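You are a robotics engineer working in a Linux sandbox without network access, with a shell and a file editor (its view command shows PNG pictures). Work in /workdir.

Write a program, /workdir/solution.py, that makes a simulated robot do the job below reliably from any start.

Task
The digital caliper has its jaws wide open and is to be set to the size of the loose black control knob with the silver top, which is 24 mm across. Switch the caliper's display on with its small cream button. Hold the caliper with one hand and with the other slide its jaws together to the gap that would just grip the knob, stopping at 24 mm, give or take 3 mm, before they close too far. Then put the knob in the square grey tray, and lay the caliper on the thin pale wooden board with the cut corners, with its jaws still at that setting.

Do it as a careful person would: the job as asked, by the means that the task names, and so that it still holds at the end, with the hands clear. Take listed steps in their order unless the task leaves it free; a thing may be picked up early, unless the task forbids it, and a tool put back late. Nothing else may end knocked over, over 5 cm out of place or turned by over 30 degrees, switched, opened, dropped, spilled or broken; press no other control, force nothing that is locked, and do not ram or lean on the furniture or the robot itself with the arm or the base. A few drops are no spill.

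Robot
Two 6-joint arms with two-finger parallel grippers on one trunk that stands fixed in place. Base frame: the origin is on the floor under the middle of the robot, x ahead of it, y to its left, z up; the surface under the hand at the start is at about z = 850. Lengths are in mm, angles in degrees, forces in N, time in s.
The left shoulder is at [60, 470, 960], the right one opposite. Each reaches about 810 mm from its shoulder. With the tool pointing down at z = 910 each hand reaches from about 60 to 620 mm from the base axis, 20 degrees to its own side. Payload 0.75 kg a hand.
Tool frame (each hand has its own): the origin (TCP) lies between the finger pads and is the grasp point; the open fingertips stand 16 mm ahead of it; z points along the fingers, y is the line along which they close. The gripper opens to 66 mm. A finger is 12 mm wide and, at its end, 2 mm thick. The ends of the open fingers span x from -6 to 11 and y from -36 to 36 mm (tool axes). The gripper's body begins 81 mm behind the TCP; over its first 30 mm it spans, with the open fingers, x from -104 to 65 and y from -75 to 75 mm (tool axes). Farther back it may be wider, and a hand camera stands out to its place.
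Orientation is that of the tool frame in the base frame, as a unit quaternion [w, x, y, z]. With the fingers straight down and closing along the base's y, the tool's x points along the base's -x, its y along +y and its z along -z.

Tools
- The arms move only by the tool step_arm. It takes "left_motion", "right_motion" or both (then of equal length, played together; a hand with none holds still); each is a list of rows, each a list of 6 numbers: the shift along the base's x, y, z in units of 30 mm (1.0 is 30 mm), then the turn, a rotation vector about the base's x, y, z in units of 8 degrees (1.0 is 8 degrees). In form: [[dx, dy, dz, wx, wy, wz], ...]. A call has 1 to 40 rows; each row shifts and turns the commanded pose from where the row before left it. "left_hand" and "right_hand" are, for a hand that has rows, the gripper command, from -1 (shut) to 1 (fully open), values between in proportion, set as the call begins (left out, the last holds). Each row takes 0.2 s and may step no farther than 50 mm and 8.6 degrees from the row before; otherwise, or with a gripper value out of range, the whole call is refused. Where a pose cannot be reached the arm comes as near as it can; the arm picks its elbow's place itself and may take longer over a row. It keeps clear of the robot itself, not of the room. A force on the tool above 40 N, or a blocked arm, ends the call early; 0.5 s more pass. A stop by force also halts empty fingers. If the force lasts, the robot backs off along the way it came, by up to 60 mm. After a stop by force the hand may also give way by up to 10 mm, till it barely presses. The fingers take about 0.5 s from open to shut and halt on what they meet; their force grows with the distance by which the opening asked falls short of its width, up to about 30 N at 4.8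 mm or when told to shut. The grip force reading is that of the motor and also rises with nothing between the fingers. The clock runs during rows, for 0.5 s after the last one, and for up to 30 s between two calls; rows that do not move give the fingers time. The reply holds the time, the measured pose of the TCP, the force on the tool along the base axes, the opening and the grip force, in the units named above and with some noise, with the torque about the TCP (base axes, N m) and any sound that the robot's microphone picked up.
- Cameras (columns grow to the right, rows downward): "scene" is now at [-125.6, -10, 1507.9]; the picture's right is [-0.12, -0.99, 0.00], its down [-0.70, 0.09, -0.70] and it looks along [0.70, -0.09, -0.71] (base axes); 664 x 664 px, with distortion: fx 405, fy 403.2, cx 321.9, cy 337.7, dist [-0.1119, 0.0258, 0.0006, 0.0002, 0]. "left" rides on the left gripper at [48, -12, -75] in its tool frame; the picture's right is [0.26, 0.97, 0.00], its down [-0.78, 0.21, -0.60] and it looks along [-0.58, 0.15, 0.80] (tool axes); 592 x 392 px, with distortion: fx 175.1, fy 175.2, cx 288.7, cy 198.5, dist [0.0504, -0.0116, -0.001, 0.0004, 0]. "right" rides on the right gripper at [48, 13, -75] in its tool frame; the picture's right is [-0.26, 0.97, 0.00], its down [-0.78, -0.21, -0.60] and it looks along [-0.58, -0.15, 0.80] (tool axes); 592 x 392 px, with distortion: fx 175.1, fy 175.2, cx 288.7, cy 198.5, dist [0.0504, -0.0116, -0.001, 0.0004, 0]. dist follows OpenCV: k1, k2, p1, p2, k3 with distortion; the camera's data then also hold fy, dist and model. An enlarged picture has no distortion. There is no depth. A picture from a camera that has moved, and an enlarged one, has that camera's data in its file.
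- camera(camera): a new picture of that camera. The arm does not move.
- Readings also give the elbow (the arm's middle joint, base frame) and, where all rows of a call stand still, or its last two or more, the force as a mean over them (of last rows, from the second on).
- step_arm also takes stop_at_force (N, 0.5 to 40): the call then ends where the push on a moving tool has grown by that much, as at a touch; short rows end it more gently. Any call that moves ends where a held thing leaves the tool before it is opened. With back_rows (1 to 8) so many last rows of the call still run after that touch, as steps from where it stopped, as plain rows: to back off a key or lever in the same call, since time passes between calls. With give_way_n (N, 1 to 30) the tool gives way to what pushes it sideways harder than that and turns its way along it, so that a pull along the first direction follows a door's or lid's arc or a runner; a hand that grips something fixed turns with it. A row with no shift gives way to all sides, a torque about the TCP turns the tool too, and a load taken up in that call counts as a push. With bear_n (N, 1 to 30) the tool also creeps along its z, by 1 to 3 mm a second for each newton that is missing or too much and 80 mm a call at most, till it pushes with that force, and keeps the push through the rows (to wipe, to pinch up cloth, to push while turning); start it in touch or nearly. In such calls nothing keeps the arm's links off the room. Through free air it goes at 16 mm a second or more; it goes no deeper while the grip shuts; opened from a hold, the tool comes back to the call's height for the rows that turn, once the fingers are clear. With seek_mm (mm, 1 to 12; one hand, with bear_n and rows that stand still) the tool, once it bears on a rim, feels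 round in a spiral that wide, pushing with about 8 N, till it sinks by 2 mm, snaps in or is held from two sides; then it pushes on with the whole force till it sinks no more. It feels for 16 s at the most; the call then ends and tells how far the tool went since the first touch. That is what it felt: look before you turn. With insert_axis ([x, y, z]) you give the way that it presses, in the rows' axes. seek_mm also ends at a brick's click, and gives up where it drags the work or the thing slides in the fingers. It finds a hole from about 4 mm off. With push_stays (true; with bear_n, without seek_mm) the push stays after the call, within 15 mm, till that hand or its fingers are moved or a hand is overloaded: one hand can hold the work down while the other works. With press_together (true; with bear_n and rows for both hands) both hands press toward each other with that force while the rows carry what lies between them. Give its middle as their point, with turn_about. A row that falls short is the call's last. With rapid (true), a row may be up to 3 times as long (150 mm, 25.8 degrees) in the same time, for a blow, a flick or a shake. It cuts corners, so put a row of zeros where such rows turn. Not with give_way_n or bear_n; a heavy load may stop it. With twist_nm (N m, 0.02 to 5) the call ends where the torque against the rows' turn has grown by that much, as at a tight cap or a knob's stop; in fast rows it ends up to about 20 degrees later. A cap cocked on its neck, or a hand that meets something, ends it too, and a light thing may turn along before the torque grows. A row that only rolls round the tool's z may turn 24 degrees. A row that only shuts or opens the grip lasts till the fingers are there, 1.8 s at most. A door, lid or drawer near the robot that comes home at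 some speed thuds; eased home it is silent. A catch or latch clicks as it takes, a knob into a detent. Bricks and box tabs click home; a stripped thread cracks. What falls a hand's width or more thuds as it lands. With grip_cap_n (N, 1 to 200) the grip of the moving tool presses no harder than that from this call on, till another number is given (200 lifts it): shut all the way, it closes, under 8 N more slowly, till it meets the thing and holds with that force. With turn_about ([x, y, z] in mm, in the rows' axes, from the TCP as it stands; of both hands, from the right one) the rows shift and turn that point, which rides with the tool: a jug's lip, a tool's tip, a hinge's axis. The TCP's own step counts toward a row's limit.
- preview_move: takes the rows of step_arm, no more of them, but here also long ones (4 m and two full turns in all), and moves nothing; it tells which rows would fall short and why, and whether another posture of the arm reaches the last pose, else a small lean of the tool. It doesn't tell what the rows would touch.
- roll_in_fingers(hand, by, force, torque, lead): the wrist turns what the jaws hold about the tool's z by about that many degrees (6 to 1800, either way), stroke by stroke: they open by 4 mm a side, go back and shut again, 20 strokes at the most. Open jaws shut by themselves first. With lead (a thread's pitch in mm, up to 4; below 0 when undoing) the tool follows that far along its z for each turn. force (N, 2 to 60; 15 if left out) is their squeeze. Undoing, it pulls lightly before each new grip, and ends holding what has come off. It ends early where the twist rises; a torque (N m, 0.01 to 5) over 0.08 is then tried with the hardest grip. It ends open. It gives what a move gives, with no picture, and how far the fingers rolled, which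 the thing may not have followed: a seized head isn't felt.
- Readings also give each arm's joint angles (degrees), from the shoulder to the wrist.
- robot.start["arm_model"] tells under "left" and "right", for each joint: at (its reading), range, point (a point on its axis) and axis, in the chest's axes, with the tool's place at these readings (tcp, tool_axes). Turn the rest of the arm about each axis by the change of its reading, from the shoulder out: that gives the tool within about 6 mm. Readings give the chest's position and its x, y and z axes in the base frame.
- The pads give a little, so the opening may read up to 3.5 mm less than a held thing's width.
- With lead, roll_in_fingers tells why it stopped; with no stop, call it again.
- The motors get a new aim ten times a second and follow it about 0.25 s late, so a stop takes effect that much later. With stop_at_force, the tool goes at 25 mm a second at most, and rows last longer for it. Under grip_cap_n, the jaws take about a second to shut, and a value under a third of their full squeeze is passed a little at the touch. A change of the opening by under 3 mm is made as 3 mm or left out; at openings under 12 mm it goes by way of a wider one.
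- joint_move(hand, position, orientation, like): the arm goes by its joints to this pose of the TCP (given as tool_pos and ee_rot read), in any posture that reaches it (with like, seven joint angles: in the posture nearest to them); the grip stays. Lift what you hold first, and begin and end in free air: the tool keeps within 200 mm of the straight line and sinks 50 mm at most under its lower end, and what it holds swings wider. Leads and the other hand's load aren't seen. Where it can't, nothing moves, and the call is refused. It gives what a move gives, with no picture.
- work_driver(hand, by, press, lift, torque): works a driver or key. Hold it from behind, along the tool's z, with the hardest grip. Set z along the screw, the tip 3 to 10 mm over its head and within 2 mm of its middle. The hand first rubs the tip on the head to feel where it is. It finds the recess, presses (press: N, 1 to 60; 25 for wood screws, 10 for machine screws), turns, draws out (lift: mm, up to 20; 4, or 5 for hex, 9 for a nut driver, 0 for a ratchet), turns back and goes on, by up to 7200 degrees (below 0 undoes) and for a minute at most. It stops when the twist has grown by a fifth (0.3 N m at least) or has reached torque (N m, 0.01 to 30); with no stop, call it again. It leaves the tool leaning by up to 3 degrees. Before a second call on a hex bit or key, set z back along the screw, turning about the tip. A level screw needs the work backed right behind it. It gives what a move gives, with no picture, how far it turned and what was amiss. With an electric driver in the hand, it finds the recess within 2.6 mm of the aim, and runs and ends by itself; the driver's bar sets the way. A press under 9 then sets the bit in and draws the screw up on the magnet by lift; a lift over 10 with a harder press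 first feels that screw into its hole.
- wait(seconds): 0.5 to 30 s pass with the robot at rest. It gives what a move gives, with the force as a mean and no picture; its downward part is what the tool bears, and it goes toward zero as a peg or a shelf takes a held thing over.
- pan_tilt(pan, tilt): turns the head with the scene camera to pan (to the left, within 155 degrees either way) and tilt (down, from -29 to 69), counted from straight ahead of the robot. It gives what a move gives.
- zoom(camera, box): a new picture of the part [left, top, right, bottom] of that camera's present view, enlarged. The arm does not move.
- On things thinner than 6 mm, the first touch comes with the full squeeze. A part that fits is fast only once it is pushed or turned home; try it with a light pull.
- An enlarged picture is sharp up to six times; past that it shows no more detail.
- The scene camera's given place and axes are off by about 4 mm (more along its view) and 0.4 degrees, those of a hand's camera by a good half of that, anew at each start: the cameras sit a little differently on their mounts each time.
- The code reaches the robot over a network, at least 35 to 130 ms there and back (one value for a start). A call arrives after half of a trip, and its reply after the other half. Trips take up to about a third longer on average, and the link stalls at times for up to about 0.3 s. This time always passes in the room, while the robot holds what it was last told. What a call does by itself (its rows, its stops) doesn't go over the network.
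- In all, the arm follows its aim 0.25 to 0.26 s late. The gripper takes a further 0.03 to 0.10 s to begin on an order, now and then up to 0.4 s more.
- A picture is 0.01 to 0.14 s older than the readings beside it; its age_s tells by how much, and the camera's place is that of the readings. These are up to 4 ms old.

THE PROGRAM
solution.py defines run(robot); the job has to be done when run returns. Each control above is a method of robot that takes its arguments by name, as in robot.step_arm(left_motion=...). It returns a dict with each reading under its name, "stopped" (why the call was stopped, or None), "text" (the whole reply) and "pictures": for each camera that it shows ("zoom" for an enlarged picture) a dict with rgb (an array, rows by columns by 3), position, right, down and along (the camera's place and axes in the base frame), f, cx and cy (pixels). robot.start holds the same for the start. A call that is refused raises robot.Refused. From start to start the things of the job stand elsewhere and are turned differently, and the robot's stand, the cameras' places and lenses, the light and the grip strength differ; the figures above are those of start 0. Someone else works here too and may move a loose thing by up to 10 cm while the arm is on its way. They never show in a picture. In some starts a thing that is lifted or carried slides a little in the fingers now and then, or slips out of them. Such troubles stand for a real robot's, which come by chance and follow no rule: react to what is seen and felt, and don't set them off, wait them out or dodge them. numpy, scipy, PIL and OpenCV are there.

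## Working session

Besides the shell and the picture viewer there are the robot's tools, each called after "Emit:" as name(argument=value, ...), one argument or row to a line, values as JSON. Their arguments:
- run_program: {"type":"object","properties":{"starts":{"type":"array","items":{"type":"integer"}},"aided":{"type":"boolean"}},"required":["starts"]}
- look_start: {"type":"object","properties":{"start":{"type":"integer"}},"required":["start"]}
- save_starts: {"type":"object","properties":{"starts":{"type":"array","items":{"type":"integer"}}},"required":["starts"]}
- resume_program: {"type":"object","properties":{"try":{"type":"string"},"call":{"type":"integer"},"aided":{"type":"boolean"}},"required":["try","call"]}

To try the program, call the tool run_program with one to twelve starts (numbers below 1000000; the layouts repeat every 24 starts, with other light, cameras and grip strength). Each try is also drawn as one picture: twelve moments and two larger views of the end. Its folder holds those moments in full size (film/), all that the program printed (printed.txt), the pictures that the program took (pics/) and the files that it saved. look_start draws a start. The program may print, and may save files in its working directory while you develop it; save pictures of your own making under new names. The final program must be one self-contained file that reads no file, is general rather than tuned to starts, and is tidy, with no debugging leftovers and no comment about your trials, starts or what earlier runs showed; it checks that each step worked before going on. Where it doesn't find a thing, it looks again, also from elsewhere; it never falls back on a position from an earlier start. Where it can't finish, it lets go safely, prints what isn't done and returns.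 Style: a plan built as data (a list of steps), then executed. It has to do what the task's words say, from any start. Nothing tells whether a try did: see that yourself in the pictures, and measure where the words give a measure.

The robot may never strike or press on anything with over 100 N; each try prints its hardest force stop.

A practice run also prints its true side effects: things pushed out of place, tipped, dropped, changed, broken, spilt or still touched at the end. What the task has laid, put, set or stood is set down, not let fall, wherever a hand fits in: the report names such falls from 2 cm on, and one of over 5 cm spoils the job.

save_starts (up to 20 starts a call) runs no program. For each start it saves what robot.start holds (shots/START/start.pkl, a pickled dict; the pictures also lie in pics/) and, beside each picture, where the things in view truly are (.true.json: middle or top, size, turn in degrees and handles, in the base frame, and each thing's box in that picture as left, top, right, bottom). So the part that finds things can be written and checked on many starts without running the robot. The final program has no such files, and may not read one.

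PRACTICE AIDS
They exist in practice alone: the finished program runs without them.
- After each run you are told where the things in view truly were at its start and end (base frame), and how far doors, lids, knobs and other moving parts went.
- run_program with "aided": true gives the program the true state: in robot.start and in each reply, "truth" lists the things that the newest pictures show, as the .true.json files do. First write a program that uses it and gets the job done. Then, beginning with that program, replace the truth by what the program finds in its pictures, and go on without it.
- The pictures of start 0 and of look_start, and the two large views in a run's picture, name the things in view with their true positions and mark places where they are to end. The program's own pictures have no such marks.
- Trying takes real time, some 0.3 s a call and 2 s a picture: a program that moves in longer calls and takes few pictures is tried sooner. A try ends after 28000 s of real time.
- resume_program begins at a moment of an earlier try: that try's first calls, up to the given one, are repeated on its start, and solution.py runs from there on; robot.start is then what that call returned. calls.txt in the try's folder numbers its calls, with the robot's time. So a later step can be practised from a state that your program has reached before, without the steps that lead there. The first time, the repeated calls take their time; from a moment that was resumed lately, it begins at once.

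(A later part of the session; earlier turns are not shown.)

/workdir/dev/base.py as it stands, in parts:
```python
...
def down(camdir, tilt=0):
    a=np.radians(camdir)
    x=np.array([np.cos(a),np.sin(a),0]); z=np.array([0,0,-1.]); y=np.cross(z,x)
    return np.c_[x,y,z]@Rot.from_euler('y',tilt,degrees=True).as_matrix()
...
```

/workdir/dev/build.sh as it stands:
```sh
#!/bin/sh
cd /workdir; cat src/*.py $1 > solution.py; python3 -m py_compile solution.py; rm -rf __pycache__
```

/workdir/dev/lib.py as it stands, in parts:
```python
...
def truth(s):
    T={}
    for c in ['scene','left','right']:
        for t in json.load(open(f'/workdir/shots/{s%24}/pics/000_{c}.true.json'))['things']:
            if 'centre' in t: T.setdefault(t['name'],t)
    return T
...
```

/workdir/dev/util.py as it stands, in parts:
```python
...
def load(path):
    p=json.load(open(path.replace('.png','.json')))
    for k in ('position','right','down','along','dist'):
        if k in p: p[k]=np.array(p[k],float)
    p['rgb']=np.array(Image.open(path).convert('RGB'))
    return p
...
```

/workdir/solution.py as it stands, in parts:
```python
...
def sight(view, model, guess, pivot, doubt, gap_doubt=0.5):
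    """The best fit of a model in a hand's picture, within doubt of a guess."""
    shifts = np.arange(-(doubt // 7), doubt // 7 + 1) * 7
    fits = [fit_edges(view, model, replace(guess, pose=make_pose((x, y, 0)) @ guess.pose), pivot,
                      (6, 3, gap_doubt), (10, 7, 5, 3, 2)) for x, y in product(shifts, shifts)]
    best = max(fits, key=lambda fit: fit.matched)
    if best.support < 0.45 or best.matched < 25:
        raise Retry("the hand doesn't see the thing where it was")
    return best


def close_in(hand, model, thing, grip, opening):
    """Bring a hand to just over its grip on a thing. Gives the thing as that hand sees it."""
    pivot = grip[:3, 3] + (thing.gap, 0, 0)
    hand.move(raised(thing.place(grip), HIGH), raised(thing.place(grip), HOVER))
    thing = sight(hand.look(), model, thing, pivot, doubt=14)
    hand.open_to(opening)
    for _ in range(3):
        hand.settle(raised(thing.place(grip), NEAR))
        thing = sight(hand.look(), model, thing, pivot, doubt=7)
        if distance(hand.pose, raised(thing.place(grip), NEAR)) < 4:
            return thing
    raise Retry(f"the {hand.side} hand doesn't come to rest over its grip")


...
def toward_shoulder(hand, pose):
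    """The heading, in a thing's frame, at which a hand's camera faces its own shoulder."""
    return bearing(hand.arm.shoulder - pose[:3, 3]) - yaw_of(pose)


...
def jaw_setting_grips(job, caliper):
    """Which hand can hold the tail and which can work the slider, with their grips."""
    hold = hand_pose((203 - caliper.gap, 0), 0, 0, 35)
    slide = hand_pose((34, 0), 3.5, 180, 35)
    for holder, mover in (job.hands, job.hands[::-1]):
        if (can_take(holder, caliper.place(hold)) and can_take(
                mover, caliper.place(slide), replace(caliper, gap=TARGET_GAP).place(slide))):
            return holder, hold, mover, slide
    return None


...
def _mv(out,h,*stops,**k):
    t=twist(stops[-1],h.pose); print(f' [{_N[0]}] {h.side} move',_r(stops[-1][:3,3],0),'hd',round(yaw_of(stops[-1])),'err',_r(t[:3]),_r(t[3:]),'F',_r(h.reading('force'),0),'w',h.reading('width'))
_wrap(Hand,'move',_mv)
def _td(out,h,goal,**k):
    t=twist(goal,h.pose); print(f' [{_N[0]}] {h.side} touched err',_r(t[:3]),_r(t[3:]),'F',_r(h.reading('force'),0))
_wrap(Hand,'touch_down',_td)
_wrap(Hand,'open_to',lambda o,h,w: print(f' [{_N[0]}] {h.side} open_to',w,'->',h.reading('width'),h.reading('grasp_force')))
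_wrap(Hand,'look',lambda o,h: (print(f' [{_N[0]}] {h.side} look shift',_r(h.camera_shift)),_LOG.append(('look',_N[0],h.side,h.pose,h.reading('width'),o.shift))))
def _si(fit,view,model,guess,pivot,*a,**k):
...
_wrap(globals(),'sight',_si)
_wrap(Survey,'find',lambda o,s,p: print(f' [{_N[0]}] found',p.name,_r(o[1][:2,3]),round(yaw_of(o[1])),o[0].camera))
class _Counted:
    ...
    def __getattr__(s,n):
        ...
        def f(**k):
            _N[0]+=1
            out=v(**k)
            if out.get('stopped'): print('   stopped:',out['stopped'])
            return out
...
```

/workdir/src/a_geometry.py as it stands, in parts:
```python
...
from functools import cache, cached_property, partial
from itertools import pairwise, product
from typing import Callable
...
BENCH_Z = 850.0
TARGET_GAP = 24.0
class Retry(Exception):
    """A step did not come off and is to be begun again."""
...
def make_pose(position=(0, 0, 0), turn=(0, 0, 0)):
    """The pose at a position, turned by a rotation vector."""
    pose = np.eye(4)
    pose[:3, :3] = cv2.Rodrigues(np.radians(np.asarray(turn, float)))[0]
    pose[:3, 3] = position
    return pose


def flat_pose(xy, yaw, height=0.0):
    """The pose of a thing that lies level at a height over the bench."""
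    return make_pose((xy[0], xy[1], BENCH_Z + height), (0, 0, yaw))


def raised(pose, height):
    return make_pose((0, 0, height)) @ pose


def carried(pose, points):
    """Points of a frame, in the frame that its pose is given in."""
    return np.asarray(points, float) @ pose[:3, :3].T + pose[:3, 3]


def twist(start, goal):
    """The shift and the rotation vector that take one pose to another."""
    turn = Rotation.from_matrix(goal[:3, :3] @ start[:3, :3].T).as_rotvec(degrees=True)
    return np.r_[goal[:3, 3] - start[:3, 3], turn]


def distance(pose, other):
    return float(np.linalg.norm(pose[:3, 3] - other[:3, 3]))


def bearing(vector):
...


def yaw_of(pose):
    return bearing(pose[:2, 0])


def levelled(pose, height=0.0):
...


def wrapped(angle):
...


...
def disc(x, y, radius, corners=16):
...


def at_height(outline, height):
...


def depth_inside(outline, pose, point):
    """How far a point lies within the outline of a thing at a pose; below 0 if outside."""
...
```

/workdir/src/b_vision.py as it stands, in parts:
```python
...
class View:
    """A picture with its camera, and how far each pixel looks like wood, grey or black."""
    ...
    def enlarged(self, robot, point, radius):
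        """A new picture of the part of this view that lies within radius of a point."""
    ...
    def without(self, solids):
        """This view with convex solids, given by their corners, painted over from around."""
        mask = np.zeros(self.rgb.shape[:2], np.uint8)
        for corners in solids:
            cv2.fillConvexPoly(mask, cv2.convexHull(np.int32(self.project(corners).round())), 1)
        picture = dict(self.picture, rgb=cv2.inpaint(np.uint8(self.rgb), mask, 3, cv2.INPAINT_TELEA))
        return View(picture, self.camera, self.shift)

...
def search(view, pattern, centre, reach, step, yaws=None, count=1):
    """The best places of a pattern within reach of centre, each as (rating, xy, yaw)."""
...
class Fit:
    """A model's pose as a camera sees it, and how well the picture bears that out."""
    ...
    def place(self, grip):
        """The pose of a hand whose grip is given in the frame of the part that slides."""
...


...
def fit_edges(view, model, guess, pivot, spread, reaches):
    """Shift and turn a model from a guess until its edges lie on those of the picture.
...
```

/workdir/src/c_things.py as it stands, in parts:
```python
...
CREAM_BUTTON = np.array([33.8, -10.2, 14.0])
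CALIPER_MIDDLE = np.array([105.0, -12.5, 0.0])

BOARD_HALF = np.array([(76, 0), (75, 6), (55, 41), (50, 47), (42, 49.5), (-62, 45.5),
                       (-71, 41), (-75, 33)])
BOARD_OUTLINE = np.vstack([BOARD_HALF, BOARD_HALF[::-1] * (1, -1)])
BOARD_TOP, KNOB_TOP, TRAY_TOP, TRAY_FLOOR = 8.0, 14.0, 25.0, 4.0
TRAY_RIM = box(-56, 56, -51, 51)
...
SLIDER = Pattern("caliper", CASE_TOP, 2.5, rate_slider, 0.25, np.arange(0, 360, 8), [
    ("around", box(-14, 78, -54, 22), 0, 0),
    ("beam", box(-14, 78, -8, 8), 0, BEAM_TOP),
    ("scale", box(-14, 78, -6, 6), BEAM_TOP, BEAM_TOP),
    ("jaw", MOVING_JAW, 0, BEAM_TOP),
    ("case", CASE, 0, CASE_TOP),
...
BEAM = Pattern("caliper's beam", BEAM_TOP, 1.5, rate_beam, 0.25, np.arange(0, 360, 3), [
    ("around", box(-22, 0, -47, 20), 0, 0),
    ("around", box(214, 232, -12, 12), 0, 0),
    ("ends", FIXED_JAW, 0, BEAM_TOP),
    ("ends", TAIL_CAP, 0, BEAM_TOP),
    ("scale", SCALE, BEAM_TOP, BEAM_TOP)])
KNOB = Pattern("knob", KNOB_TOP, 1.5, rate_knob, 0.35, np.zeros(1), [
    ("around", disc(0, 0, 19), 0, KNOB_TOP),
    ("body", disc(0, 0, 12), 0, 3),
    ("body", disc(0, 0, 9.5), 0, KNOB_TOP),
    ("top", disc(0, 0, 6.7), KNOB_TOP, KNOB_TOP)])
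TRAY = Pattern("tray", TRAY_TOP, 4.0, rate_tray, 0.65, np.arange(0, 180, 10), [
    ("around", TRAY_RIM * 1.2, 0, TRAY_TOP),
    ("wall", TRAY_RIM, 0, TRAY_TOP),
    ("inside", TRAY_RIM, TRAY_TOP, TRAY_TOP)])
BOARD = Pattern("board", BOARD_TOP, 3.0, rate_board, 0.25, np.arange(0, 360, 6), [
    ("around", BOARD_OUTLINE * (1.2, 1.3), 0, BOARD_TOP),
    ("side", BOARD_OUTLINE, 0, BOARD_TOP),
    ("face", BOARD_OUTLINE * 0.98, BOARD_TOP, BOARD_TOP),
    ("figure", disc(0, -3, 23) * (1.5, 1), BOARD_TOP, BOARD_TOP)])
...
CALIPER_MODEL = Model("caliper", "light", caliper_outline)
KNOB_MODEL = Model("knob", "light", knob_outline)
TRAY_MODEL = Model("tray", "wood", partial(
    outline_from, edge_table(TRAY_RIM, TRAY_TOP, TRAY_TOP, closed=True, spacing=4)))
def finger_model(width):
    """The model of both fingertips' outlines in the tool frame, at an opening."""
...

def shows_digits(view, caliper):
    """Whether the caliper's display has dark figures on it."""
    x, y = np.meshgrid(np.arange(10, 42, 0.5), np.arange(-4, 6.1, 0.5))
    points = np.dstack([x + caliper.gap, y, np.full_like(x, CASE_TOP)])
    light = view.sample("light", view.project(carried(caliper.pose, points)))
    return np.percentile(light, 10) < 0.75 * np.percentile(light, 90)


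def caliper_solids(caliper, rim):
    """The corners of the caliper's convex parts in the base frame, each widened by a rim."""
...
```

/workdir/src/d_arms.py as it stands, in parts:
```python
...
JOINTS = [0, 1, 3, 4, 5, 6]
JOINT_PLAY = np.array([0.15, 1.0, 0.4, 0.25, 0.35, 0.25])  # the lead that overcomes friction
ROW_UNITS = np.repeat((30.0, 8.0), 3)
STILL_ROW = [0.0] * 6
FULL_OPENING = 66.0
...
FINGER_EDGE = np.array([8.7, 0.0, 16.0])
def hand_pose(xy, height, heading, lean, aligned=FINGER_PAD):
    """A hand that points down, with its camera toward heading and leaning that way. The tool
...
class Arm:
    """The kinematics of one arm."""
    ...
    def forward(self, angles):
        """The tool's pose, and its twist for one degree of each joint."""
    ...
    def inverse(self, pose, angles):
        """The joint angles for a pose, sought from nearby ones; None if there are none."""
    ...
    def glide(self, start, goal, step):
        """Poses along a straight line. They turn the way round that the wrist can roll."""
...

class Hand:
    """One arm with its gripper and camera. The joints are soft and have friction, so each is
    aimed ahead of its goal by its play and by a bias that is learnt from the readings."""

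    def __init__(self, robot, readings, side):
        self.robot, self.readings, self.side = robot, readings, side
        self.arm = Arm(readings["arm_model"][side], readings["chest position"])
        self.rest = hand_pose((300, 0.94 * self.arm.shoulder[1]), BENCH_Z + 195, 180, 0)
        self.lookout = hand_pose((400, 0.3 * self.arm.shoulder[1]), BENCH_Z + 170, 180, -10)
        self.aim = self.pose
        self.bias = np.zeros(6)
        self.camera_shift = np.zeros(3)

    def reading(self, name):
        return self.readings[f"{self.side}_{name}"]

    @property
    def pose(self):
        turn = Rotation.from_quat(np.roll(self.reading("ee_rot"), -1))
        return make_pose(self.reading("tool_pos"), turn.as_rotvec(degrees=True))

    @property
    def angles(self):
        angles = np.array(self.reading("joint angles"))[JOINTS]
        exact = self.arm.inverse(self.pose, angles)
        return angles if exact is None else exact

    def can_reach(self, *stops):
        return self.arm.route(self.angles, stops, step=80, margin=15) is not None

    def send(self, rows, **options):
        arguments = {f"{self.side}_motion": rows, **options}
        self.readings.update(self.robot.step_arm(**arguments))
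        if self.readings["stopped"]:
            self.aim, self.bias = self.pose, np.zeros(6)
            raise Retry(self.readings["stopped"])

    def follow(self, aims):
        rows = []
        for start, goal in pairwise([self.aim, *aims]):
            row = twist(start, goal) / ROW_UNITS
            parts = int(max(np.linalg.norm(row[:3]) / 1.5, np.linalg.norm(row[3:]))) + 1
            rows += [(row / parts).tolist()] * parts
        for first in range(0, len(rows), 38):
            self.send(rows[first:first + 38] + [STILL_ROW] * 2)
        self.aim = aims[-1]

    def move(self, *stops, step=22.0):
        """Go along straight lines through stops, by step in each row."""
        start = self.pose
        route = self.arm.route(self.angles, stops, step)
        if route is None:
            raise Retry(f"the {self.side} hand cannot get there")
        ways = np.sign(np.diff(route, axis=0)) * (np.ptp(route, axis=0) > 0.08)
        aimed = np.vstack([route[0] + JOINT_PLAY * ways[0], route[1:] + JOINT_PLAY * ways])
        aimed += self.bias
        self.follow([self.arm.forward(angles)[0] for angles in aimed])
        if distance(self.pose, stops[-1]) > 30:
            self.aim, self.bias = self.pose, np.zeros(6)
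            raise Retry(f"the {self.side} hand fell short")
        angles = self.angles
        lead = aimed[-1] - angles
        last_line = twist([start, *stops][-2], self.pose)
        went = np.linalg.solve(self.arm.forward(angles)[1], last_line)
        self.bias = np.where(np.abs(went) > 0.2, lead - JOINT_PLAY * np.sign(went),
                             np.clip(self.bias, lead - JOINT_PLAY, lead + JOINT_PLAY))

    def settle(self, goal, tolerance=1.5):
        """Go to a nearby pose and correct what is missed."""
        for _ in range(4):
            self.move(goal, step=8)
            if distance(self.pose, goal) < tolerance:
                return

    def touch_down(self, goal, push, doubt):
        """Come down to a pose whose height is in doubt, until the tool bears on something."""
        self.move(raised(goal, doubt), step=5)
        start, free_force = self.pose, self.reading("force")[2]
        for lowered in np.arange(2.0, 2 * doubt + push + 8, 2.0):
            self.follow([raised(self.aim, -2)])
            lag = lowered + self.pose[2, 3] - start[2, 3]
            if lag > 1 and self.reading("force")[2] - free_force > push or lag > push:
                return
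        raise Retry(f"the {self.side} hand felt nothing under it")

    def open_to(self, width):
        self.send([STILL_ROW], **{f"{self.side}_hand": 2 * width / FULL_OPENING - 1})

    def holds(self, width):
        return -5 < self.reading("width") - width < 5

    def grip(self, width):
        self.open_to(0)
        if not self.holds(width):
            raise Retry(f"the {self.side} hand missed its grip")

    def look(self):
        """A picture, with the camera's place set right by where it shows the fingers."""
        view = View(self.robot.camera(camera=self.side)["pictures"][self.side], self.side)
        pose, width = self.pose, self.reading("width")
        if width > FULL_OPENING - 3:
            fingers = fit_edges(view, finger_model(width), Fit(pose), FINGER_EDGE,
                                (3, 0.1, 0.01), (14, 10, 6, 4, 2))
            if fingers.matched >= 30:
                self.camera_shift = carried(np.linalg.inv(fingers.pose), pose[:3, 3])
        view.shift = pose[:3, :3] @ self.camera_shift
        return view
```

View /workdir/pics/m.png

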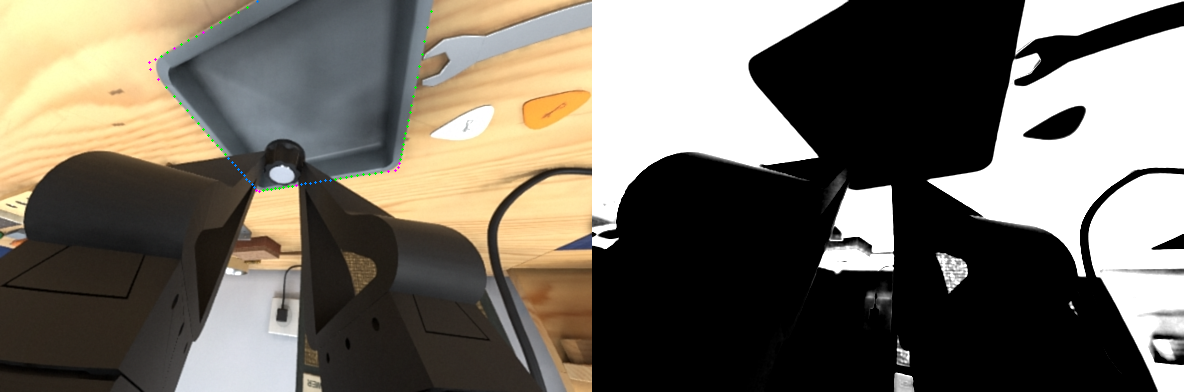

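```bash
cd /workdir; python3 - <<'EOF'
s=open('/workdir/src/d_arms.py').read()
i=s.index('class Hand:')
s=s[:i]+'''class Hand:
    """One arm with its gripper and camera. The joints are soft and have friction, so each is
    aimed ahead of its goal by its play and by a bias that is learnt from the readings."""

    def __init__(self, robot, readings, side):
        self.robot, self.readings, self.side = robot, readings, side
        self.arm = Arm(readings["arm_model"][side], readings["chest position"])
        self.rest = hand_pose((300, 0.94 * self.arm.shoulder[1]), BENCH_Z + 195, 180, 0)
        self.lookout = hand_pose((400, 0.3 * self.arm.shoulder[1]), BENCH_Z + 170, 180, -10)
        self.aim = self.pose
        self.bias = np.zeros(6)
        self.camera_shift = np.zeros(3)
        self.gripped_at = None

    def reading(self, name):
        return self.readings[f"{self.side}_{name}"]

    @property
    def pose(self):
        turn = Rotation.from_quat(np.roll(self.reading("ee_rot"), -1))
        return make_pose(self.reading("tool_pos"), turn.as_rotvec(degrees=True))

    @property
    def angles(self):
        angles = np.array(self.reading("joint angles"))[JOINTS]
        exact = self.arm.inverse(self.pose, angles)
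        return angles if exact is None else exact

    def can_reach(self, *stops):
        return self.arm.route(self.angles, stops, step=80, margin=15) is not None

    def halt(self, reason):
        """After a stop the robot aims at the pose that the tool has got to."""
        self.aim, self.bias = self.pose, np.zeros(6)
        raise Retry(reason)

    def send(self, rows, **options):
        try:
            self.readings.update(self.robot.step_arm(**{f"{self.side}_motion": rows}, **options))
        except self.robot.Refused as refusal:
            raise Retry(str(refusal)) from refusal
        if self.readings["stopped"]:
            self.halt(self.readings["stopped"])

    def follow(self, aims):
        rows = []
        for start, goal in pairwise([self.aim, *aims]):
            row = twist(start, goal) / ROW_UNITS
            parts = int(max(np.linalg.norm(row[:3]) / 1.5, np.linalg.norm(row[3:]))) + 1
            rows += [(row / parts).tolist()] * parts
        for first in range(0, len(rows), 38):
            self.send(rows[first:first + 38] + [STILL_ROW] * 2)
        self.aim = aims[-1]

    def move(self, goal, step=22.0, in_touch=False):
        """Go along a straight line, by step in each row."""
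        start = self.pose
        route = self.arm.route(self.angles, [goal], step)
        if route is None:
            raise Retry(f"the {self.side} hand cannot get there")
        ways = np.sign(np.diff(route, axis=0)) * (np.ptp(route, axis=0) > 0.08)
        aimed = route + self.bias + JOINT_PLAY * np.vstack([ways[0], ways])
        self.follow([self.arm.forward(angles)[0] for angles in aimed])
        if distance(self.pose, goal) > 45:
            self.halt(f"the {self.side} hand fell short")
        if not in_touch:
            self.learn_bias(aimed[-1], twist(start, self.pose))

    def learn_bias(self, aimed, motion):
        """A joint that went trails its aim by its whole play, one that stayed by less."""
        angles = self.angles
        lead = aimed - angles
        went = np.linalg.lstsq(self.arm.forward(angles)[1], motion, rcond=None)[0]
        self.bias = np.where(np.abs(went) > 0.2, lead - JOINT_PLAY * np.sign(went),
                             np.clip(self.bias, lead - JOINT_PLAY, lead + JOINT_PLAY))

    def travel(self, goal):
        """Go slowly and in short legs, which keeps the tool close to its line."""
        for stop in self.arm.glide(self.pose, goal, 90):
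            self.move(stop, step=12)

    def settle(self, goal, tolerance=1.5):
        """Go to a nearby pose and correct what is missed."""
        for _ in range(4):
            self.move(goal, step=8)
            if distance(self.pose, goal) < tolerance:
                return

    def touch_down(self, goal, push, doubt):
        """Come down to a pose whose height is in doubt, until the tool bears on something."""
        self.settle(raised(goal, doubt), tolerance=2.5)
        top, free_force = self.pose[2, 3] - goal[2, 3], self.reading("force")[2]
        for height in np.arange(top - 2, -doubt - push - 8, -2):
            before = self.pose[2, 3]
            self.move(raised(goal, height), in_touch=True)
            lag = self.pose[2, 3] - goal[2, 3] - height
            borne = self.reading("force")[2] - free_force
            if before - self.pose[2, 3] < 1 and (lag > push or lag > 1.5 and borne > push):
                return
        raise Retry(f"the {self.side} hand felt nothing under it")

    def open_to(self, width):
        self.send([STILL_ROW], **{f"{self.side}_hand": 2 * width / FULL_OPENING - 1})

    def grip(self, width):
        self.open_to(0)
        self.gripped_at = self.pose
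        if abs(self.reading("width") - width) > 5:
            raise Retry(f"the {self.side} hand missed its grip")

    def let_go(self):
        self.open_to(min(max(self.reading("width"), 20) + 18, FULL_OPENING))
        self.gripped_at = None
        self.move(raised(self.pose, 35), step=8)

    def put_back(self):
        """Let go of what the hand has gripped; if it is in the air, where it was taken."""
        origin = self.gripped_at
        if self.reading("width") > 8 and self.pose[2, 3] > origin[2, 3] + 12:
            self.gripped_at = self.pose
            self.travel(raised(origin, self.pose[2, 3] - origin[2, 3]))
            self.touch_down(origin, push=4, doubt=8)
        self.let_go()

    def stand_back(self):
        if distance(self.pose, self.rest) > 45:
            if self.pose[2, 3] < BENCH_Z + 80:
                self.move(raised(self.pose, 50))
            self.move(self.rest, step=30)
        if self.reading("width") < FULL_OPENING - 3:
            self.open_to(FULL_OPENING)

    def look(self):
        """A picture, with the camera's place set right by where it shows the fingers."""
        view = View(self.robot.camera(camera=self.side)["pictures"][self.side], self.side)
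        pose, width = self.pose, self.reading("width")
        if width > FULL_OPENING - 3:
            fingers = fit_edges(view, finger_model(width), Fit(pose), FINGER_EDGE,
                                (3, 0.1, 0.01), (14, 10, 6, 4, 2))
            if fingers.matched >= 30:
                self.camera_shift = carried(np.linalg.inv(fingers.pose), pose[:3, 3])
        view.shift = pose[:3, :3] @ self.camera_shift
        return view

'''
open('/workdir/src/d_arms.py','w').write(s)
s=open('/workdir/src/c_things.py').read()
s=s.replace('''CALIPER_MIDDLE = np.array([105.0, -12.5, 0.0])
''','''CALIPER_MIDDLE = np.array([105.0, -12.5, 0.0])
CALIPER_BALANCE = np.array([75.0, -3.0, 0.0])
CALIPER_OUTLINE = np.array([(-8, 22), (-10, -8), (-4, -47), (75, -47), (221, -9), (221, 9)], float)
''')
open('/workdir/src/c_things.py','w').write(s)
EOF
cat > src/e_survey.py <<'EOF'

# ---------------------------------------------------------------- finding the things

SEARCH_WINDOWS = [np.array((430.0, y)) for y in (-330, -30, 270)]
SEARCH_REACH = (270, 150)


class Survey:
    """Where the things lie while both hands stand back; each is sought when first asked for."""

    def __init__(self, robot, hands):
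        self.robot, self.hands = robot, hands
        self.overview = View(robot.camera(camera="scene")["pictures"]["scene"], "scene")

    def find_in(self, view, pattern, hidden):
        """An enlarged view of a pattern and its pose, or None if this view doesn't show it."""
        view = view.without(hidden)
        places = [place for centre in SEARCH_WINDOWS for place in
                  search(view, pattern, centre, SEARCH_REACH, pattern.grain, count=2)]
        for _, xy, _ in sorted(places, key=lambda place: -place[0])[:4]:
            close = view.enlarged(self.robot, np.r_[xy, BENCH_Z], 190).without(hidden)
            rating, xy, yaw = search(close, pattern, xy, 25, 0.6 * pattern.grain)[0]
            if rating > pattern.enough:
                return close, flat_pose(xy, yaw)
        return None

    def find(self, pattern, hidden=()):
        """Seek a pattern with the head's camera, and failing that with each hand's."""
        found = self.find_in(self.overview, pattern, hidden)
        for hand in self.hands:
            if found is None:
                hand.move(hand.lookout)
                found = self.find_in(hand.look(), pattern, hidden)
                hand.stand_back()
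        if found is None:
            raise Retry(f"the {pattern.name} is nowhere to be seen")
        return found

    @cached_property
    def caliper_sighting(self):
        view, slider = self.find(SLIDER)
        _, xy, yaw = search(view, BEAM, carried(slider, (-60, 0, 0))[:2], 80, BEAM.grain,
                            yaws=yaw_of(slider) + np.arange(-7, 8, 1.5))[0]
        pose = flat_pose(xy, yaw)
        guess = Fit(pose, carried(np.linalg.inv(pose), slider[:3, 3])[0])
        fit = fit_edges(view, CALIPER_MODEL, guess, CALIPER_MIDDLE, (4, 2, 3), (8, 5, 3, 2))
        if fit.support < 0.5:
            raise Retry("the caliper's outline is unclear")
        return view, fit

    @property
    def caliper(self):
        fit = self.caliper_sighting[1]
        return replace(fit, pose=levelled(fit.pose, fit.pose[2, 3] - BENCH_Z))

    @property
    def caliper_parts(self):
        return caliper_solids(self.caliper_sighting[1], rim=6)

    @cached_property
    def tray(self):
        return self.find(TRAY)[1]

    @cached_property
    def knob(self):
        return self.find(KNOB, self.caliper_parts)[1]

    @cached_property
    def board(self):
        return self.find(BOARD, self.caliper_parts)[1]

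    def display_is_on(self):
        return display_contrast(*self.caliper_sighting) > 0.25

    def jaws_are_set(self):
        return abs(self.caliper.gap - TARGET_GAP) < 2

    def knob_is_in_tray(self):
        return depth_inside(TRAY_RIM, self.tray, self.knob[:3, 3]) > 8

    def caliper_is_on_board(self):
        points = carried(self.caliper.pose, [CALIPER_MIDDLE, CALIPER_BALANCE])
        return (min(depth_inside(BOARD_OUTLINE, self.board, point) for point in points) > 15
                and np.linalg.norm(points[0, :2] - self.board[:2, 3]) < 32)

EOF
python3 - <<'EOF'
s=open('/workdir/src/c_things.py').read()
s=s.replace('''def shows_digits(view, caliper):
    """Whether the caliper's display has dark figures on it."""''','''def display_contrast(view, caliper):
    """How much darker than its ground the figures on the caliper's display are, from 0 to 1."""''')
s=s.replace("return np.percentile(light, 10) < 0.75 * np.percentile(light, 90)","return 1 - np.percentile(light, 10) / np.percentile(light, 90)")
open('/workdir/src/c_things.py','w').write(s)
s=open('/workdir/src/b_vision.py').read()
s=s.replace('''        picture = dict(self.picture, rgb=cv2.inpaint(np.uint8(self.rgb), mask, 3, cv2.INPAINT_TELEA))
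        return View(picture, self.camera, self.shift)''','''        rgb = cv2.inpaint(np.uint8(self.rgb), mask, 3, cv2.INPAINT_TELEA)
        return View(dict(self.picture, rgb=rgb), self.camera, self.shift)''')
open('/workdir/src/b_vision.py','w').write(s)
EOF
cat > src/f_steps.py <<'EOF'

# ---------------------------------------------------------------- taking and carrying

HIGH, HOVER = 90.0, 45.0
CARRY_HEIGHT = 38.0
SLIDER_WIDTH, BEAM_WIDTH, KNOB_WIDTH = 28.0, 15.0, 21.0
OPENING_MARGIN = 22.0


def sight(view, model, guess, pivot, doubt, gap_doubt=0.5):
    """The best fit of a model in a hand's picture, within doubt of a guess."""
    shifts = np.arange(-(doubt // 7), doubt // 7 + 1) * 7
    fits = [fit_edges(view, model, replace(guess, pose=make_pose((x, y, 0)) @ guess.pose), pivot,
                      (6, 3, gap_doubt), (10, 7, 5, 3, 2)) for x, y in product(shifts, shifts)]
    best = max(fits, key=lambda fit: fit.matched)
    if best.support < 0.5 or best.matched < 25:
        raise Retry(f"the {model.name} is not where it was")
    return best


def close_in(hand, model, thing, grip, opening):
    """Bring a hand to just over its grip on a thing. Gives the thing as that hand sees it."""
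    pivot = grip[:3, 3] + (thing.gap, 0, 0)
    hand.move(raised(thing.place(grip), HIGH))
    hand.move(raised(thing.place(grip), HOVER), step=12)
    thing = sight(hand.look(), model, thing, pivot, doubt=14)
    hand.open_to(opening)
    for height in (19, 15, 12):
        hand.move(raised(thing.place(grip), height), step=8)
        thing = sight(hand.look(), model, thing, pivot, doubt=7)
        if np.linalg.norm(twist(hand.pose, thing.place(grip))[:2]) < 3.5:
            return thing
    raise Retry(f"the {hand.side} hand doesn't come to rest over its grip")


def can_take(hand, pose, *further):
    return hand.can_reach(raised(pose, HIGH), pose, *further)


def toward_shoulder(hand, pose):
    """The heading, in a thing's frame, at which a hand's camera faces its own shoulder."""
    return bearing(hand.arm.shoulder - pose[:3, 3]) - yaw_of(pose)


def nearest_first(hands, pose):
    return sorted(hands, key=lambda hand: np.linalg.norm(hand.arm.shoulder - pose[:3, 3]))


def room(points, obstacles):
    """The least distance from points to the outlines of things, each with its pose."""
    return min(-depth_inside(outline, pose, point)
               for outline, pose in obstacles for point in points)


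def plan_carry(thing, grips, goals):
    """The first goal to which a hand can carry a thing, with the first grip that allows it."""
    grips = [(hand, grip) for hand, grip in grips if can_take(hand, thing.place(grip))]
    for goal, (hand, grip) in product(goals, grips):
        pick, put = thing.place(grip), replace(thing, pose=goal).place(grip)
        if can_take(hand, pick, raised(pick, CARRY_HEIGHT), raised(put, CARRY_HEIGHT), put):
            return hand, grip, goal
    return None


def carry_over(hand, model, thing, grip, width, goal):
    """Pick a thing up and bring it over a goal. Gives the hand's pose for setting it down."""
    thing = close_in(hand, model, thing, grip, width + OPENING_MARGIN)
    hand.settle(thing.place(grip))
    hand.grip(width)
    put = goal @ np.linalg.inv(levelled(thing.pose)) @ hand.pose
    put[2, 3] = (goal @ grip)[2, 3]
    hand.move(raised(hand.pose, CARRY_HEIGHT), step=10)
    hand.travel(raised(put, BENCH_Z + CARRY_HEIGHT - goal[2, 3]))
    return put


def set_down(hand, put):
    hand.touch_down(put, push=4, doubt=8)
    hand.let_go()


def carry_caliper(survey, goals):
    """Carry the caliper by its slider to the first of the goals in reach, if there is one."""
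    grips = [(hand, hand_pose((37, 0), 3.0, heading, lean))
             for lean, hand, heading in product((20, 10, 30, 35), survey.hands, (180, 0))]
    plan = plan_carry(survey.caliper, grips, goals)
    if plan:
        hand, grip, goal = plan
        set_down(hand, carry_over(hand, CALIPER_MODEL, survey.caliper, grip, SLIDER_WIDTH, goal))
    return bool(plan)


def free_places(survey, outline, middle, yaws):
    """Poses for a thing on the bare bench in front of the robot, where both hands reach."""
    obstacles = [(TRAY_RIM, survey.tray), (BOARD_OUTLINE, survey.board),
                 (disc(0, 0, 12), survey.knob)]
    border = np.vstack([np.linspace(*ends, 8) for ends in pairwise([*outline, outline[0]])])
    for x, y, yaw in product((340, 310, 380), (10, -25, 45, 80), yaws):
        pose = flat_pose((x, y), yaw) @ make_pose(-middle)
        if room(carried(pose, at_height(border, 0)), obstacles) > 25:
            yield pose


def lay_caliper_ready(survey):
    """Move the caliper to where both hands can work on it."""
    yaws = sorted((-90, 90), key=lambda yaw: abs(wrapped(yaw - yaw_of(survey.caliper.pose))))
    if abs(wrapped(-90 - yaw_of(survey.caliper.pose))) < 120:
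        yaws = (-90, 90)
    goals = [pose for pose in free_places(survey, CALIPER_OUTLINE, CALIPER_MIDDLE, yaws)
             if plan_sliding(survey.hands, replace(survey.caliper, pose=pose))]
    if not carry_caliper(survey, goals):
        raise Retry("no hand can bring the caliper within reach")


# ---------------------------------------------------------------- the steps

def switch_display_on(survey):
    """Press the cream button with the shut fingertips."""
    caliper = survey.caliper
    for lean, hand in product((8, 20, 30), nearest_first(survey.hands, caliper.pose)):
        press = hand_pose(CREAM_BUTTON[:2], CREAM_BUTTON[2], toward_shoulder(hand, caliper.pose),
                          lean, aligned=(7.5, 0, 16))
        if can_take(hand, caliper.place(press)):
            caliper = close_in(hand, CALIPER_MODEL, caliper, press, opening=0)
            hand.touch_down(caliper.place(press), push=6, doubt=5)
            hand.move(raised(hand.pose, 35), step=8)
            return
    lay_caliper_ready(survey)


def plan_sliding(hands, caliper):
    """Which hand can hold the tail and which can work the slider, with their grips.
    The two lean away from each other to make room for their cameras' mounts."""
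    hold = hand_pose((203 - caliper.gap, 0), 0, 0, 35)
    slide = hand_pose((34, 0), 3.5, 180, 35)
    end = replace(caliper, gap=TARGET_GAP).place(slide)
    for holder, mover in (hands, hands[::-1]):
        if can_take(holder, caliper.place(hold)) and can_take(mover, caliper.place(slide), end):
            return holder, hold, mover, slide
    return None


def set_jaws(survey):
    """Hold the beam by its tail and move the slider in ever shorter, measured strokes."""
    plan = plan_sliding(survey.hands, survey.caliper)
    if plan is None:
        lay_caliper_ready(survey)
        return
    holder, hold, mover, slide = plan
    caliper = close_in(holder, CALIPER_MODEL, survey.caliper, hold, BEAM_WIDTH + OPENING_MARGIN)
    holder.touch_down(caliper.place(hold), push=4, doubt=5)
    holder.grip(BEAM_WIDTH)
    caliper = close_in(mover, CALIPER_MODEL, survey.caliper, slide, SLIDER_WIDTH + OPENING_MARGIN)
    mover.settle(caliper.place(slide))
    mover.grip(SLIDER_WIDTH)
    along = levelled(caliper.pose)[:3, 0]
    for _ in range(8):
        excess = caliper.gap - TARGET_GAP
        if abs(excess) < 0.8:
            break
        stroke = excess - 5 if excess > 9 else np.clip(excess, -3, 3)
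        start = mover.pose
        mover.move(make_pose(-stroke * along) @ start, step=3)
        guess = replace(caliper, gap=caliper.gap + twist(start, mover.pose)[:3] @ along)
        caliper = sight(mover.look(), CALIPER_MODEL, guess, (guess.gap + 30, 0, 5), 7, gap_doubt=4)
    mover.let_go()
    mover.stand_back()
    holder.let_go()


def finger_corners(pose, opening):
    """The outer corners of the open fingers, up to a little over the height of the tray."""
    return carried(pose, [(x, side * (opening / 2 + 2 + 0.4 * up), 16 - up)
                          for up, side in product((0, 15, 30), (1, -1))
                          for x in (-1 - 0.2 * up, 8.7 + 0.2 * up)])


def knob_grips(survey):
    """Grips on the knob: first those whose fingers stay well clear of the tray and the caliper."""
    obstacles = [(TRAY_RIM, survey.tray), (CALIPER_OUTLINE, survey.caliper.pose)]
    grips = [(hand, hand_pose((0, 0), 4.5, toward_shoulder(hand, survey.knob) + turn, lean))
             for hand, turn, lean in product(nearest_first(survey.hands, survey.tray),
                                             sorted(range(-90, 91, 15), key=abs), (20, 30, 8))]
    return sorted(grips, key=lambda option: -min(10, room(
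        finger_corners(survey.knob @ option[1], KNOB_WIDTH + OPENING_MARGIN), obstacles)))


def put_knob_in_tray(survey):
    knob, tray = Fit(survey.knob), Fit(survey.tray)
    grips, turns = knob_grips(survey), (0, 30, -30, 60, -60)
    plan = plan_carry(knob, grips[:len(grips) // 2],
                      [flat_pose(tray.pose[:2, 3], turn, TRAY_FLOOR) for turn in turns])
    if plan is None:
        raise Retry("no hand can bring the knob to the tray")
    hand, grip, goal = plan
    put = carry_over(hand, KNOB_MODEL, knob, grip, KNOB_WIDTH, goal)
    seen = sight(hand.look(), TRAY_MODEL, tray, (0, 0, TRAY_TOP), doubt=14)
    put[:2, 3] += seen.pose[:2, 3] - tray.pose[:2, 3]
    set_down(hand, put)


def poses_on_board(survey):
    """Poses for the caliper on the board, the best first: lengthwise, in the middle, with little
    turning, clear of the arms' bases, and not sticking out toward the things behind the board."""
    far_edge = carried(survey.board, at_height(BOARD_OUTLINE, 0))[:, 0].max()
    bases = [(disc(0, 0, 110), make_pose(hand.arm.shoulder)) for hand in survey.hands]
    rated = []
    for turn, shift in product(range(0, 360, 15), (-7, 5, 17)):
        pose = (survey.board @ make_pose((0, 0, BOARD_TOP), (0, 0, turn))
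                @ make_pose((shift, -3, 0) - CALIPER_MIDDLE))
        outline = carried(pose, at_height(CALIPER_OUTLINE, 0))
        flaws = (wrapped(2 * turn) / 60, (shift - 5) / 12,
                 wrapped(yaw_of(pose) - yaw_of(survey.caliper.pose)) / 60,
                 max(outline[:, 0].max() - far_edge - 5, 0) / 4, min(room(outline, bases), 0) / 5)
        rated.append((np.linalg.norm(flaws), pose))
    return [pose for _, pose in sorted(rated, key=lambda entry: entry[0])[:20]]


def lay_caliper_on_board(survey):
    if not carry_caliper(survey, poses_on_board(survey)):
        lay_caliper_ready(survey)


# ---------------------------------------------------------------- the plan

@dataclass(frozen=True)
class Step:
    task: str
    act: Callable
    is_done: Callable


PLAN = [
    Step("switch the caliper's display on", switch_display_on, Survey.display_is_on),
    Step("slide the jaws to the knob's size", set_jaws, Survey.jaws_are_set),
    Step("put the knob in the tray", put_knob_in_tray, Survey.knob_is_in_tray),
    Step("lay the caliper on the board", lay_caliper_on_board, Survey.caliper_is_on_board),
]
MOST_ROUNDS = 20


def clear_hands(hands):
    """Set down what the hands hold, and take them out of the way."""
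    for hand in hands:
        if hand.gripped_at is not None:
            hand.put_back()
    for hand in hands:
        hand.stand_back()


def run(robot):
    """In each round, look at the bench anew and do the first step that doesn't hold yet."""
    readings = dict(robot.start)
    hands = [Hand(robot, readings, side) for side in ("left", "right")]
    robot.pan_tilt(pan=0, tilt=48)
    left_to_do = PLAN
    for rounds_left in reversed(range(MOST_ROUNDS)):
        try:
            clear_hands(hands)
            survey = Survey(robot, hands)
            left_to_do = list(dropwhile(lambda step: step.is_done(survey), PLAN))
            if not left_to_do:
                print("The job is done.")
                return
            if rounds_left > 1:
                print(f"Next: {left_to_do[0].task}.")
                left_to_do[0].act(survey)
        except Retry as trouble:
            print(f"Beginning again: {trouble}.")
    print(f"Not done: {'; '.join(step.task for step in left_to_do)}.")
EOF
sed -i 's/from itertools import pairwise, product/from itertools import dropwhile, pairwise, product/' src/a_geometry.py
cat > dev/trace.py <<'EOF'

# ---- development tracing
import functools as _ft, pickle as _pk, time as _tm, builtins as _bi
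_LOG=[]; _N=[0]; _F=open('trace.txt','w')
def _t(*a): _bi.print(*a,file=_F,flush=True)
def print(*a):
    _t(*a)
    if not a[0].startswith('Next'): _bi.print(f'[{_N[0]}]',*a)
def _r(a,n=1): return np.round(np.asarray(a,float),n).tolist()
def _wrap(cls,name,after):
    f=getattr(cls,name) if not isinstance(cls,dict) else cls[name]
    @_ft.wraps(f)
    def g(*a,**k):
        try: out=f(*a,**k)
        except Retry as e:
            _t('   !',name,e); raise
        after(out,*a,**k); return out
    if isinstance(cls,dict): cls[name]=g
    else: setattr(cls,name,g)
def _mv(out,h,goal,**k):
    t=twist(goal,h.pose); _t(f' [{_N[0]}] {h.side}','feel' if k.get('in_touch') else 'move',_r(goal[:3,3],0),'hd',round(yaw_of(goal)),'err',_r(t[:3]),_r(t[3:]),'F',_r(h.reading('force'),0),'w',h.reading('width'))
_wrap(Hand,'move',_mv)
_lb=Hand.learn_bias
def _learn(h,aimed,motion):
    a=h.angles; J=h.arm.forward(a)[1]; old=h.bias.copy(); _lb(h,aimed,motion)
    _LOG.append(('lead',_N[0],h.side,a,aimed-a,np.linalg.solve(J,motion),old,h.bias.copy(),motion,h.pose,h.reading('width'),h.gripped_at is not None))
Hand.learn_bias=_learn
def _td(out,h,goal,**k):
    t=twist(goal,h.pose); _t(f' [{_N[0]}] {h.side} touched err',_r(t[:3]),_r(t[3:]),'F',_r(h.reading('force'),0))
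_wrap(Hand,'touch_down',_td)
_wrap(Hand,'open_to',lambda o,h,w: _t(f' [{_N[0]}] {h.side} open_to',round(w),'->',h.reading('width'),h.reading('grasp_force')))
_wrap(Hand,'look',lambda o,h: (_t(f' [{_N[0]}] {h.side} look shift',_r(h.camera_shift)),_LOG.append(('look',_N[0],h.side,h.pose,h.reading('width'),o.shift))))
_si0=sight
def sight(view,model,guess,pivot,*a,**k):
    try: fit=_si0(view,model,guess,pivot,*a,**k)
    except Retry:
        _LOG.append(('sight',_N[0],model.name,guess.pose,guess.gap,None,None,pivot)); raise
    _t('    sight',model.name,'moved',_r(carried(fit.pose,pivot)-carried(guess.pose,pivot)),'tilt',_r(twist(levelled(fit.pose),fit.pose)[3:5]),'yaw',round(yaw_of(fit.pose),1),'z',round(carried(fit.pose,pivot*np.array([1,1,0]))[2]-BENCH_Z,1),'gap',round(fit.gap,1),fit.matched,round(fit.support,2))
    _LOG.append(('sight',_N[0],model.name,guess.pose,guess.gap,fit.pose,fit.gap,pivot))
    return fit
_wrap(Survey,'find',lambda o,s,p,*a: _t(f' [{_N[0]}] found',p.name,_r(o[1][:2,3]),round(yaw_of(o[1])),o[0].camera))
def _se(o,view,p,centre,reach,*a,**k):
    if np.ndim(reach)==0: _t('    rating',p.name,round(o[0][0],2),_r(o[0][1],0))
_wrap(globals(),'search',_se)
_wrap(globals(),'display_contrast',lambda o,v,c: _t('    display',round(float(o),2),'gap',round(c.gap,2),'support',round(c.support,2),'z',round(carried(c.pose,CALIPER_MIDDLE)[2]-BENCH_Z,1),'tilt',_r(twist(levelled(c.pose),c.pose)[3:5])))
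class _Counted:
    def __init__(s,r): s._r=r
    def __getattr__(s,n):
        v=getattr(s._r,n)
        if n in('start','Refused'): return v
        def f(**k):
            _N[0]+=1
            out=v(**k)
            if out.get('stopped'): _t('   stopped:',out['text'][:400].replace('\n',' | '))
            return out
        return f
_run=run
def run(robot):
    t0=_tm.time()
    try: _run(_Counted(robot))
    finally:
        _pk.dump(_LOG,open('log.pkl','wb')); _bi.print('calls',_N[0],'real',round(_tm.time()-t0))
EOF
dev/build.sh dev/trace.py
cat > dev/t_plan.py <<'EOF'
exec(open('dev/lib.py').read())
st=pickle.load(open('shots/0/start.pkl','rb'))
rd=dict(st)
hands=[Hand(None,rd,h) for h in('left','right')]
for h in hands:
    q=h.arm.route(h.angles,[h.rest],30)[-1]
    rd[h.side+'_tool_pos']=h.rest[:3,3];rd[h.side+'_ee_rot']=np.roll(Rotation.from_matrix(h.rest[:3,:3]).as_quat(),1);rd[h.side+'_joint angles']=np.insert(q,2,0)
    print(h.side,q.round(),h.can_reach(h.lookout))
class S: pass
def fake(s):
    T=truth(s);v=S();v.hands=hands
    g=lambda n:flat_pose(T[n]['centre'][:2],T[n]['yaw'])
    v.caliper=Fit(g('digital caliper')@make_pose(-CALIPER_MIDDLE),70);v.knob=flat_pose(T['spare control knob']['centre'][:2],0);v.tray=g('grey tray');v.board=g('maple cover blank')
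    return v
def lean(g): return round(np.degrees(np.arccos(-g[2,2])))
if __name__=='__main__':
  for s in range(24):
    try: v=fake(s)
    except KeyError as e: print(s,e);continue
    t=time.time()
    p=plan_sliding(hands,v.caliper)
    g=knob_grips(v)
    k=plan_carry(Fit(v.knob),g[:len(g)//2],[flat_pose(v.tray[:2,3],t_,4) for t_ in (0,30,-30,60,-60)])
    v.caliper.gap=24
    grips=[(hand, hand_pose((37, 0), 3.0, heading, l)) for l, hand, heading in product((20, 10, 30, 35), hands, (180, 0))]
    G=poses_on_board(v);c=plan_carry(v.caliper,grips,G)
    far=carried(v.board, at_height(BOARD_OUTLINE, 0))[:, 0].max()
    print(s,'slide',p and p[0].side,'| knob',k and (k[0].side,lean(k[1]),round(wrapped(yaw_of(k[1])-toward_shoulder(k[0],v.knob))),round(yaw_of(k[2])),round(room(finger_corners(v.knob@k[1],43),[(TRAY_RIM,v.tray)]))),
      '| cal',c and (c[0].side,lean(c[1]),round(yaw_of(c[1])),[i for i,x in enumerate(G) if x is c[2]],'askew',round(wrapped(2*(yaw_of(c[2])-yaw_of(v.board)))/2),'swing',round(wrapped(yaw_of(c[2])-yaw_of(v.caliper.pose))),'over',round(carried(c[2],at_height(CALIPER_OUTLINE,0))[:,0].max()-far),(carried(c[2],CALIPER_MIDDLE)-v.board[:3,3])[:2].round()),round(time.time()-t,1))
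EOF
python3 dev/t_plan.py
```

```text
left [  7. -21. 112.   0.  90.   7.] True
right [  7. -21. 112.   0.  90.   7.] True
0 slide right | knob ('left', 8, -15, 0, 13) | cal ('right', 20, 0, [0], 'askew', 45, 'swing', -26, 'over', 3, array([-5., -3.])) 0.5
1 slide right | knob ('left', 20, 0, 0, 12) | cal ('right', 20, 0, [0], 'askew', 60, 'swing', -21, 'over', 0, array([-5., -3.])) 0.5
2 slide right | knob ('left', 20, 15, 0, 11) | cal ('right', 20, 0, [0], 'askew', 15, 'swing', -16, 'over', -12, array([-4., -4.])) 0.6
3 slide right | knob ('left', 8, -30, 0, 12) | cal ('right', 20, 0, [0], 'askew', -30, 'swing', 44, 'over', 3, array([ 0., -6.])) 0.6
4 slide right | knob ('left', 20, -30, 0, 12) | cal ('right', 20, 0, [0], 'askew', -30, 'swing', 27, 'over', -10, array([-0., -6.])) 0.6
5 slide right | knob ('left', 20, 0, 0, 11) | cal ('right', 20, 0, [0], 'askew', 45, 'swing', -35, 'over', 6, array([-12., -12.])) 0.5
6 slide None | knob ('left', 20, 0, 0, 29) | cal ('right', 35, 180, [2], 'askew', 15, 'swing', -87, 'over', -30, array([-3., -5.])) 0.9
7 slide right | knob ('left', 20, 0, 0, 26) | cal ('right', 20, 0, [0], 'askew', 0, 'swing', -4, 'over', -2, array([-4., -4.])) 0.5
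8 slide right | knob ('left', 20, 0, 0, 21) | cal ('left', 30, 180, [0], 'askew', -60, 'swing', 20, 'over', 1, array([-0., -6.])) 0.6
9 slide right | knob ('left', 20, 0, 0, 31) | cal ('right', 20, 0, [0], 'askew', 0, 'swing', -21, 'over', 3, array([-5., -4.])) 0.6
10 slide right | knob ('left', 8, -30, 0, 10) | cal ('right', 20, 0, [0], 'askew', 45, 'swing', -37, 'over', 8, array([-13., -12.])) 0.6
11 slide right | knob ('left', 20, 60, 0, 11) | cal ('right', 20, 0, [0], 'askew', -15, 'swing', 31, 'over', -21, array([-2., -6.])) 0.7
12 slide right | knob ('left', 20, 0, 0, 29) | cal ('right', 20, 0, [0], 'askew', 60, 'swing', -29, 'over', 4, array([-5., -3.])) 0.7
13 slide right | knob ('left', 8, -15, 0, 13) | cal ('right', 20, 0, [0], 'askew', -30, 'swing', 34, 'over', 1, array([ 0., -6.])) 0.6
14 slide None | knob ('left', 30, 0, 0, 12) | cal ('right', 20, 0, [0], 'askew', 30, 'swing', -1, 'over', -2, array([-5., -3.])) 0.6
15 slide right | knob ('left', 30, 0, 0, 33) | cal ('right', 20, 0, [0], 'askew', -30, 'swing', 12, 'over', -8, array([-1., -6.])) 0.6
16 slide right | knob ('left', 8, -30, 0, 14) | cal ('right', 20, 0, [0], 'askew', 30, 'swing', -35, 'over', -9, array([-4., -4.])) 0.6
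17 slide right | knob ('left', 20, -45, 0, 14) | cal ('right', 20, 0, [0], 'askew', -45, 'swing', 38, 'over', 6, array([-7.,  4.])) 0.5
18 slide right | knob ('left', 20, 0, 0, 45) | cal ('right', 20, 0, [0], 'askew', 0, 'swing', -17, 'over', 0, array([-4., -4.])) 0.7
19 slide right | knob ('left', 20, 0, 0, 11) | cal ('right', 20, 0, [0], 'askew', 30, 'swing', -23, 'over', 3, array([-5., -3.])) 0.5
20 slide right | knob ('left', 20, -15, 0, 11) | cal ('right', 20, 0, [0], 'askew', -45, 'swing', 41, 'over', 8, array([ 0., -6.])) 0.5
21 slide right | knob ('left', 20, 0, 0, 39) | cal ('right', 20, 0, [0], 'askew', 0, 'swing', -11, 'over', -6, array([-4., -4.])) 0.6
22 slide right | knob ('left', 20, 0, 0, 28) | cal ('right', 20, 0, [0], 'askew', 45, 'swing', -24, 'over', -3, array([-5., -4.])) 0.5
23 slide right | knob ('left', 8, -30, 0, 12) | cal ('right', 20, 0, [0], 'askew', 30, 'swing', -28, 'over', -3, array([-5., -3.])) 0.6
```

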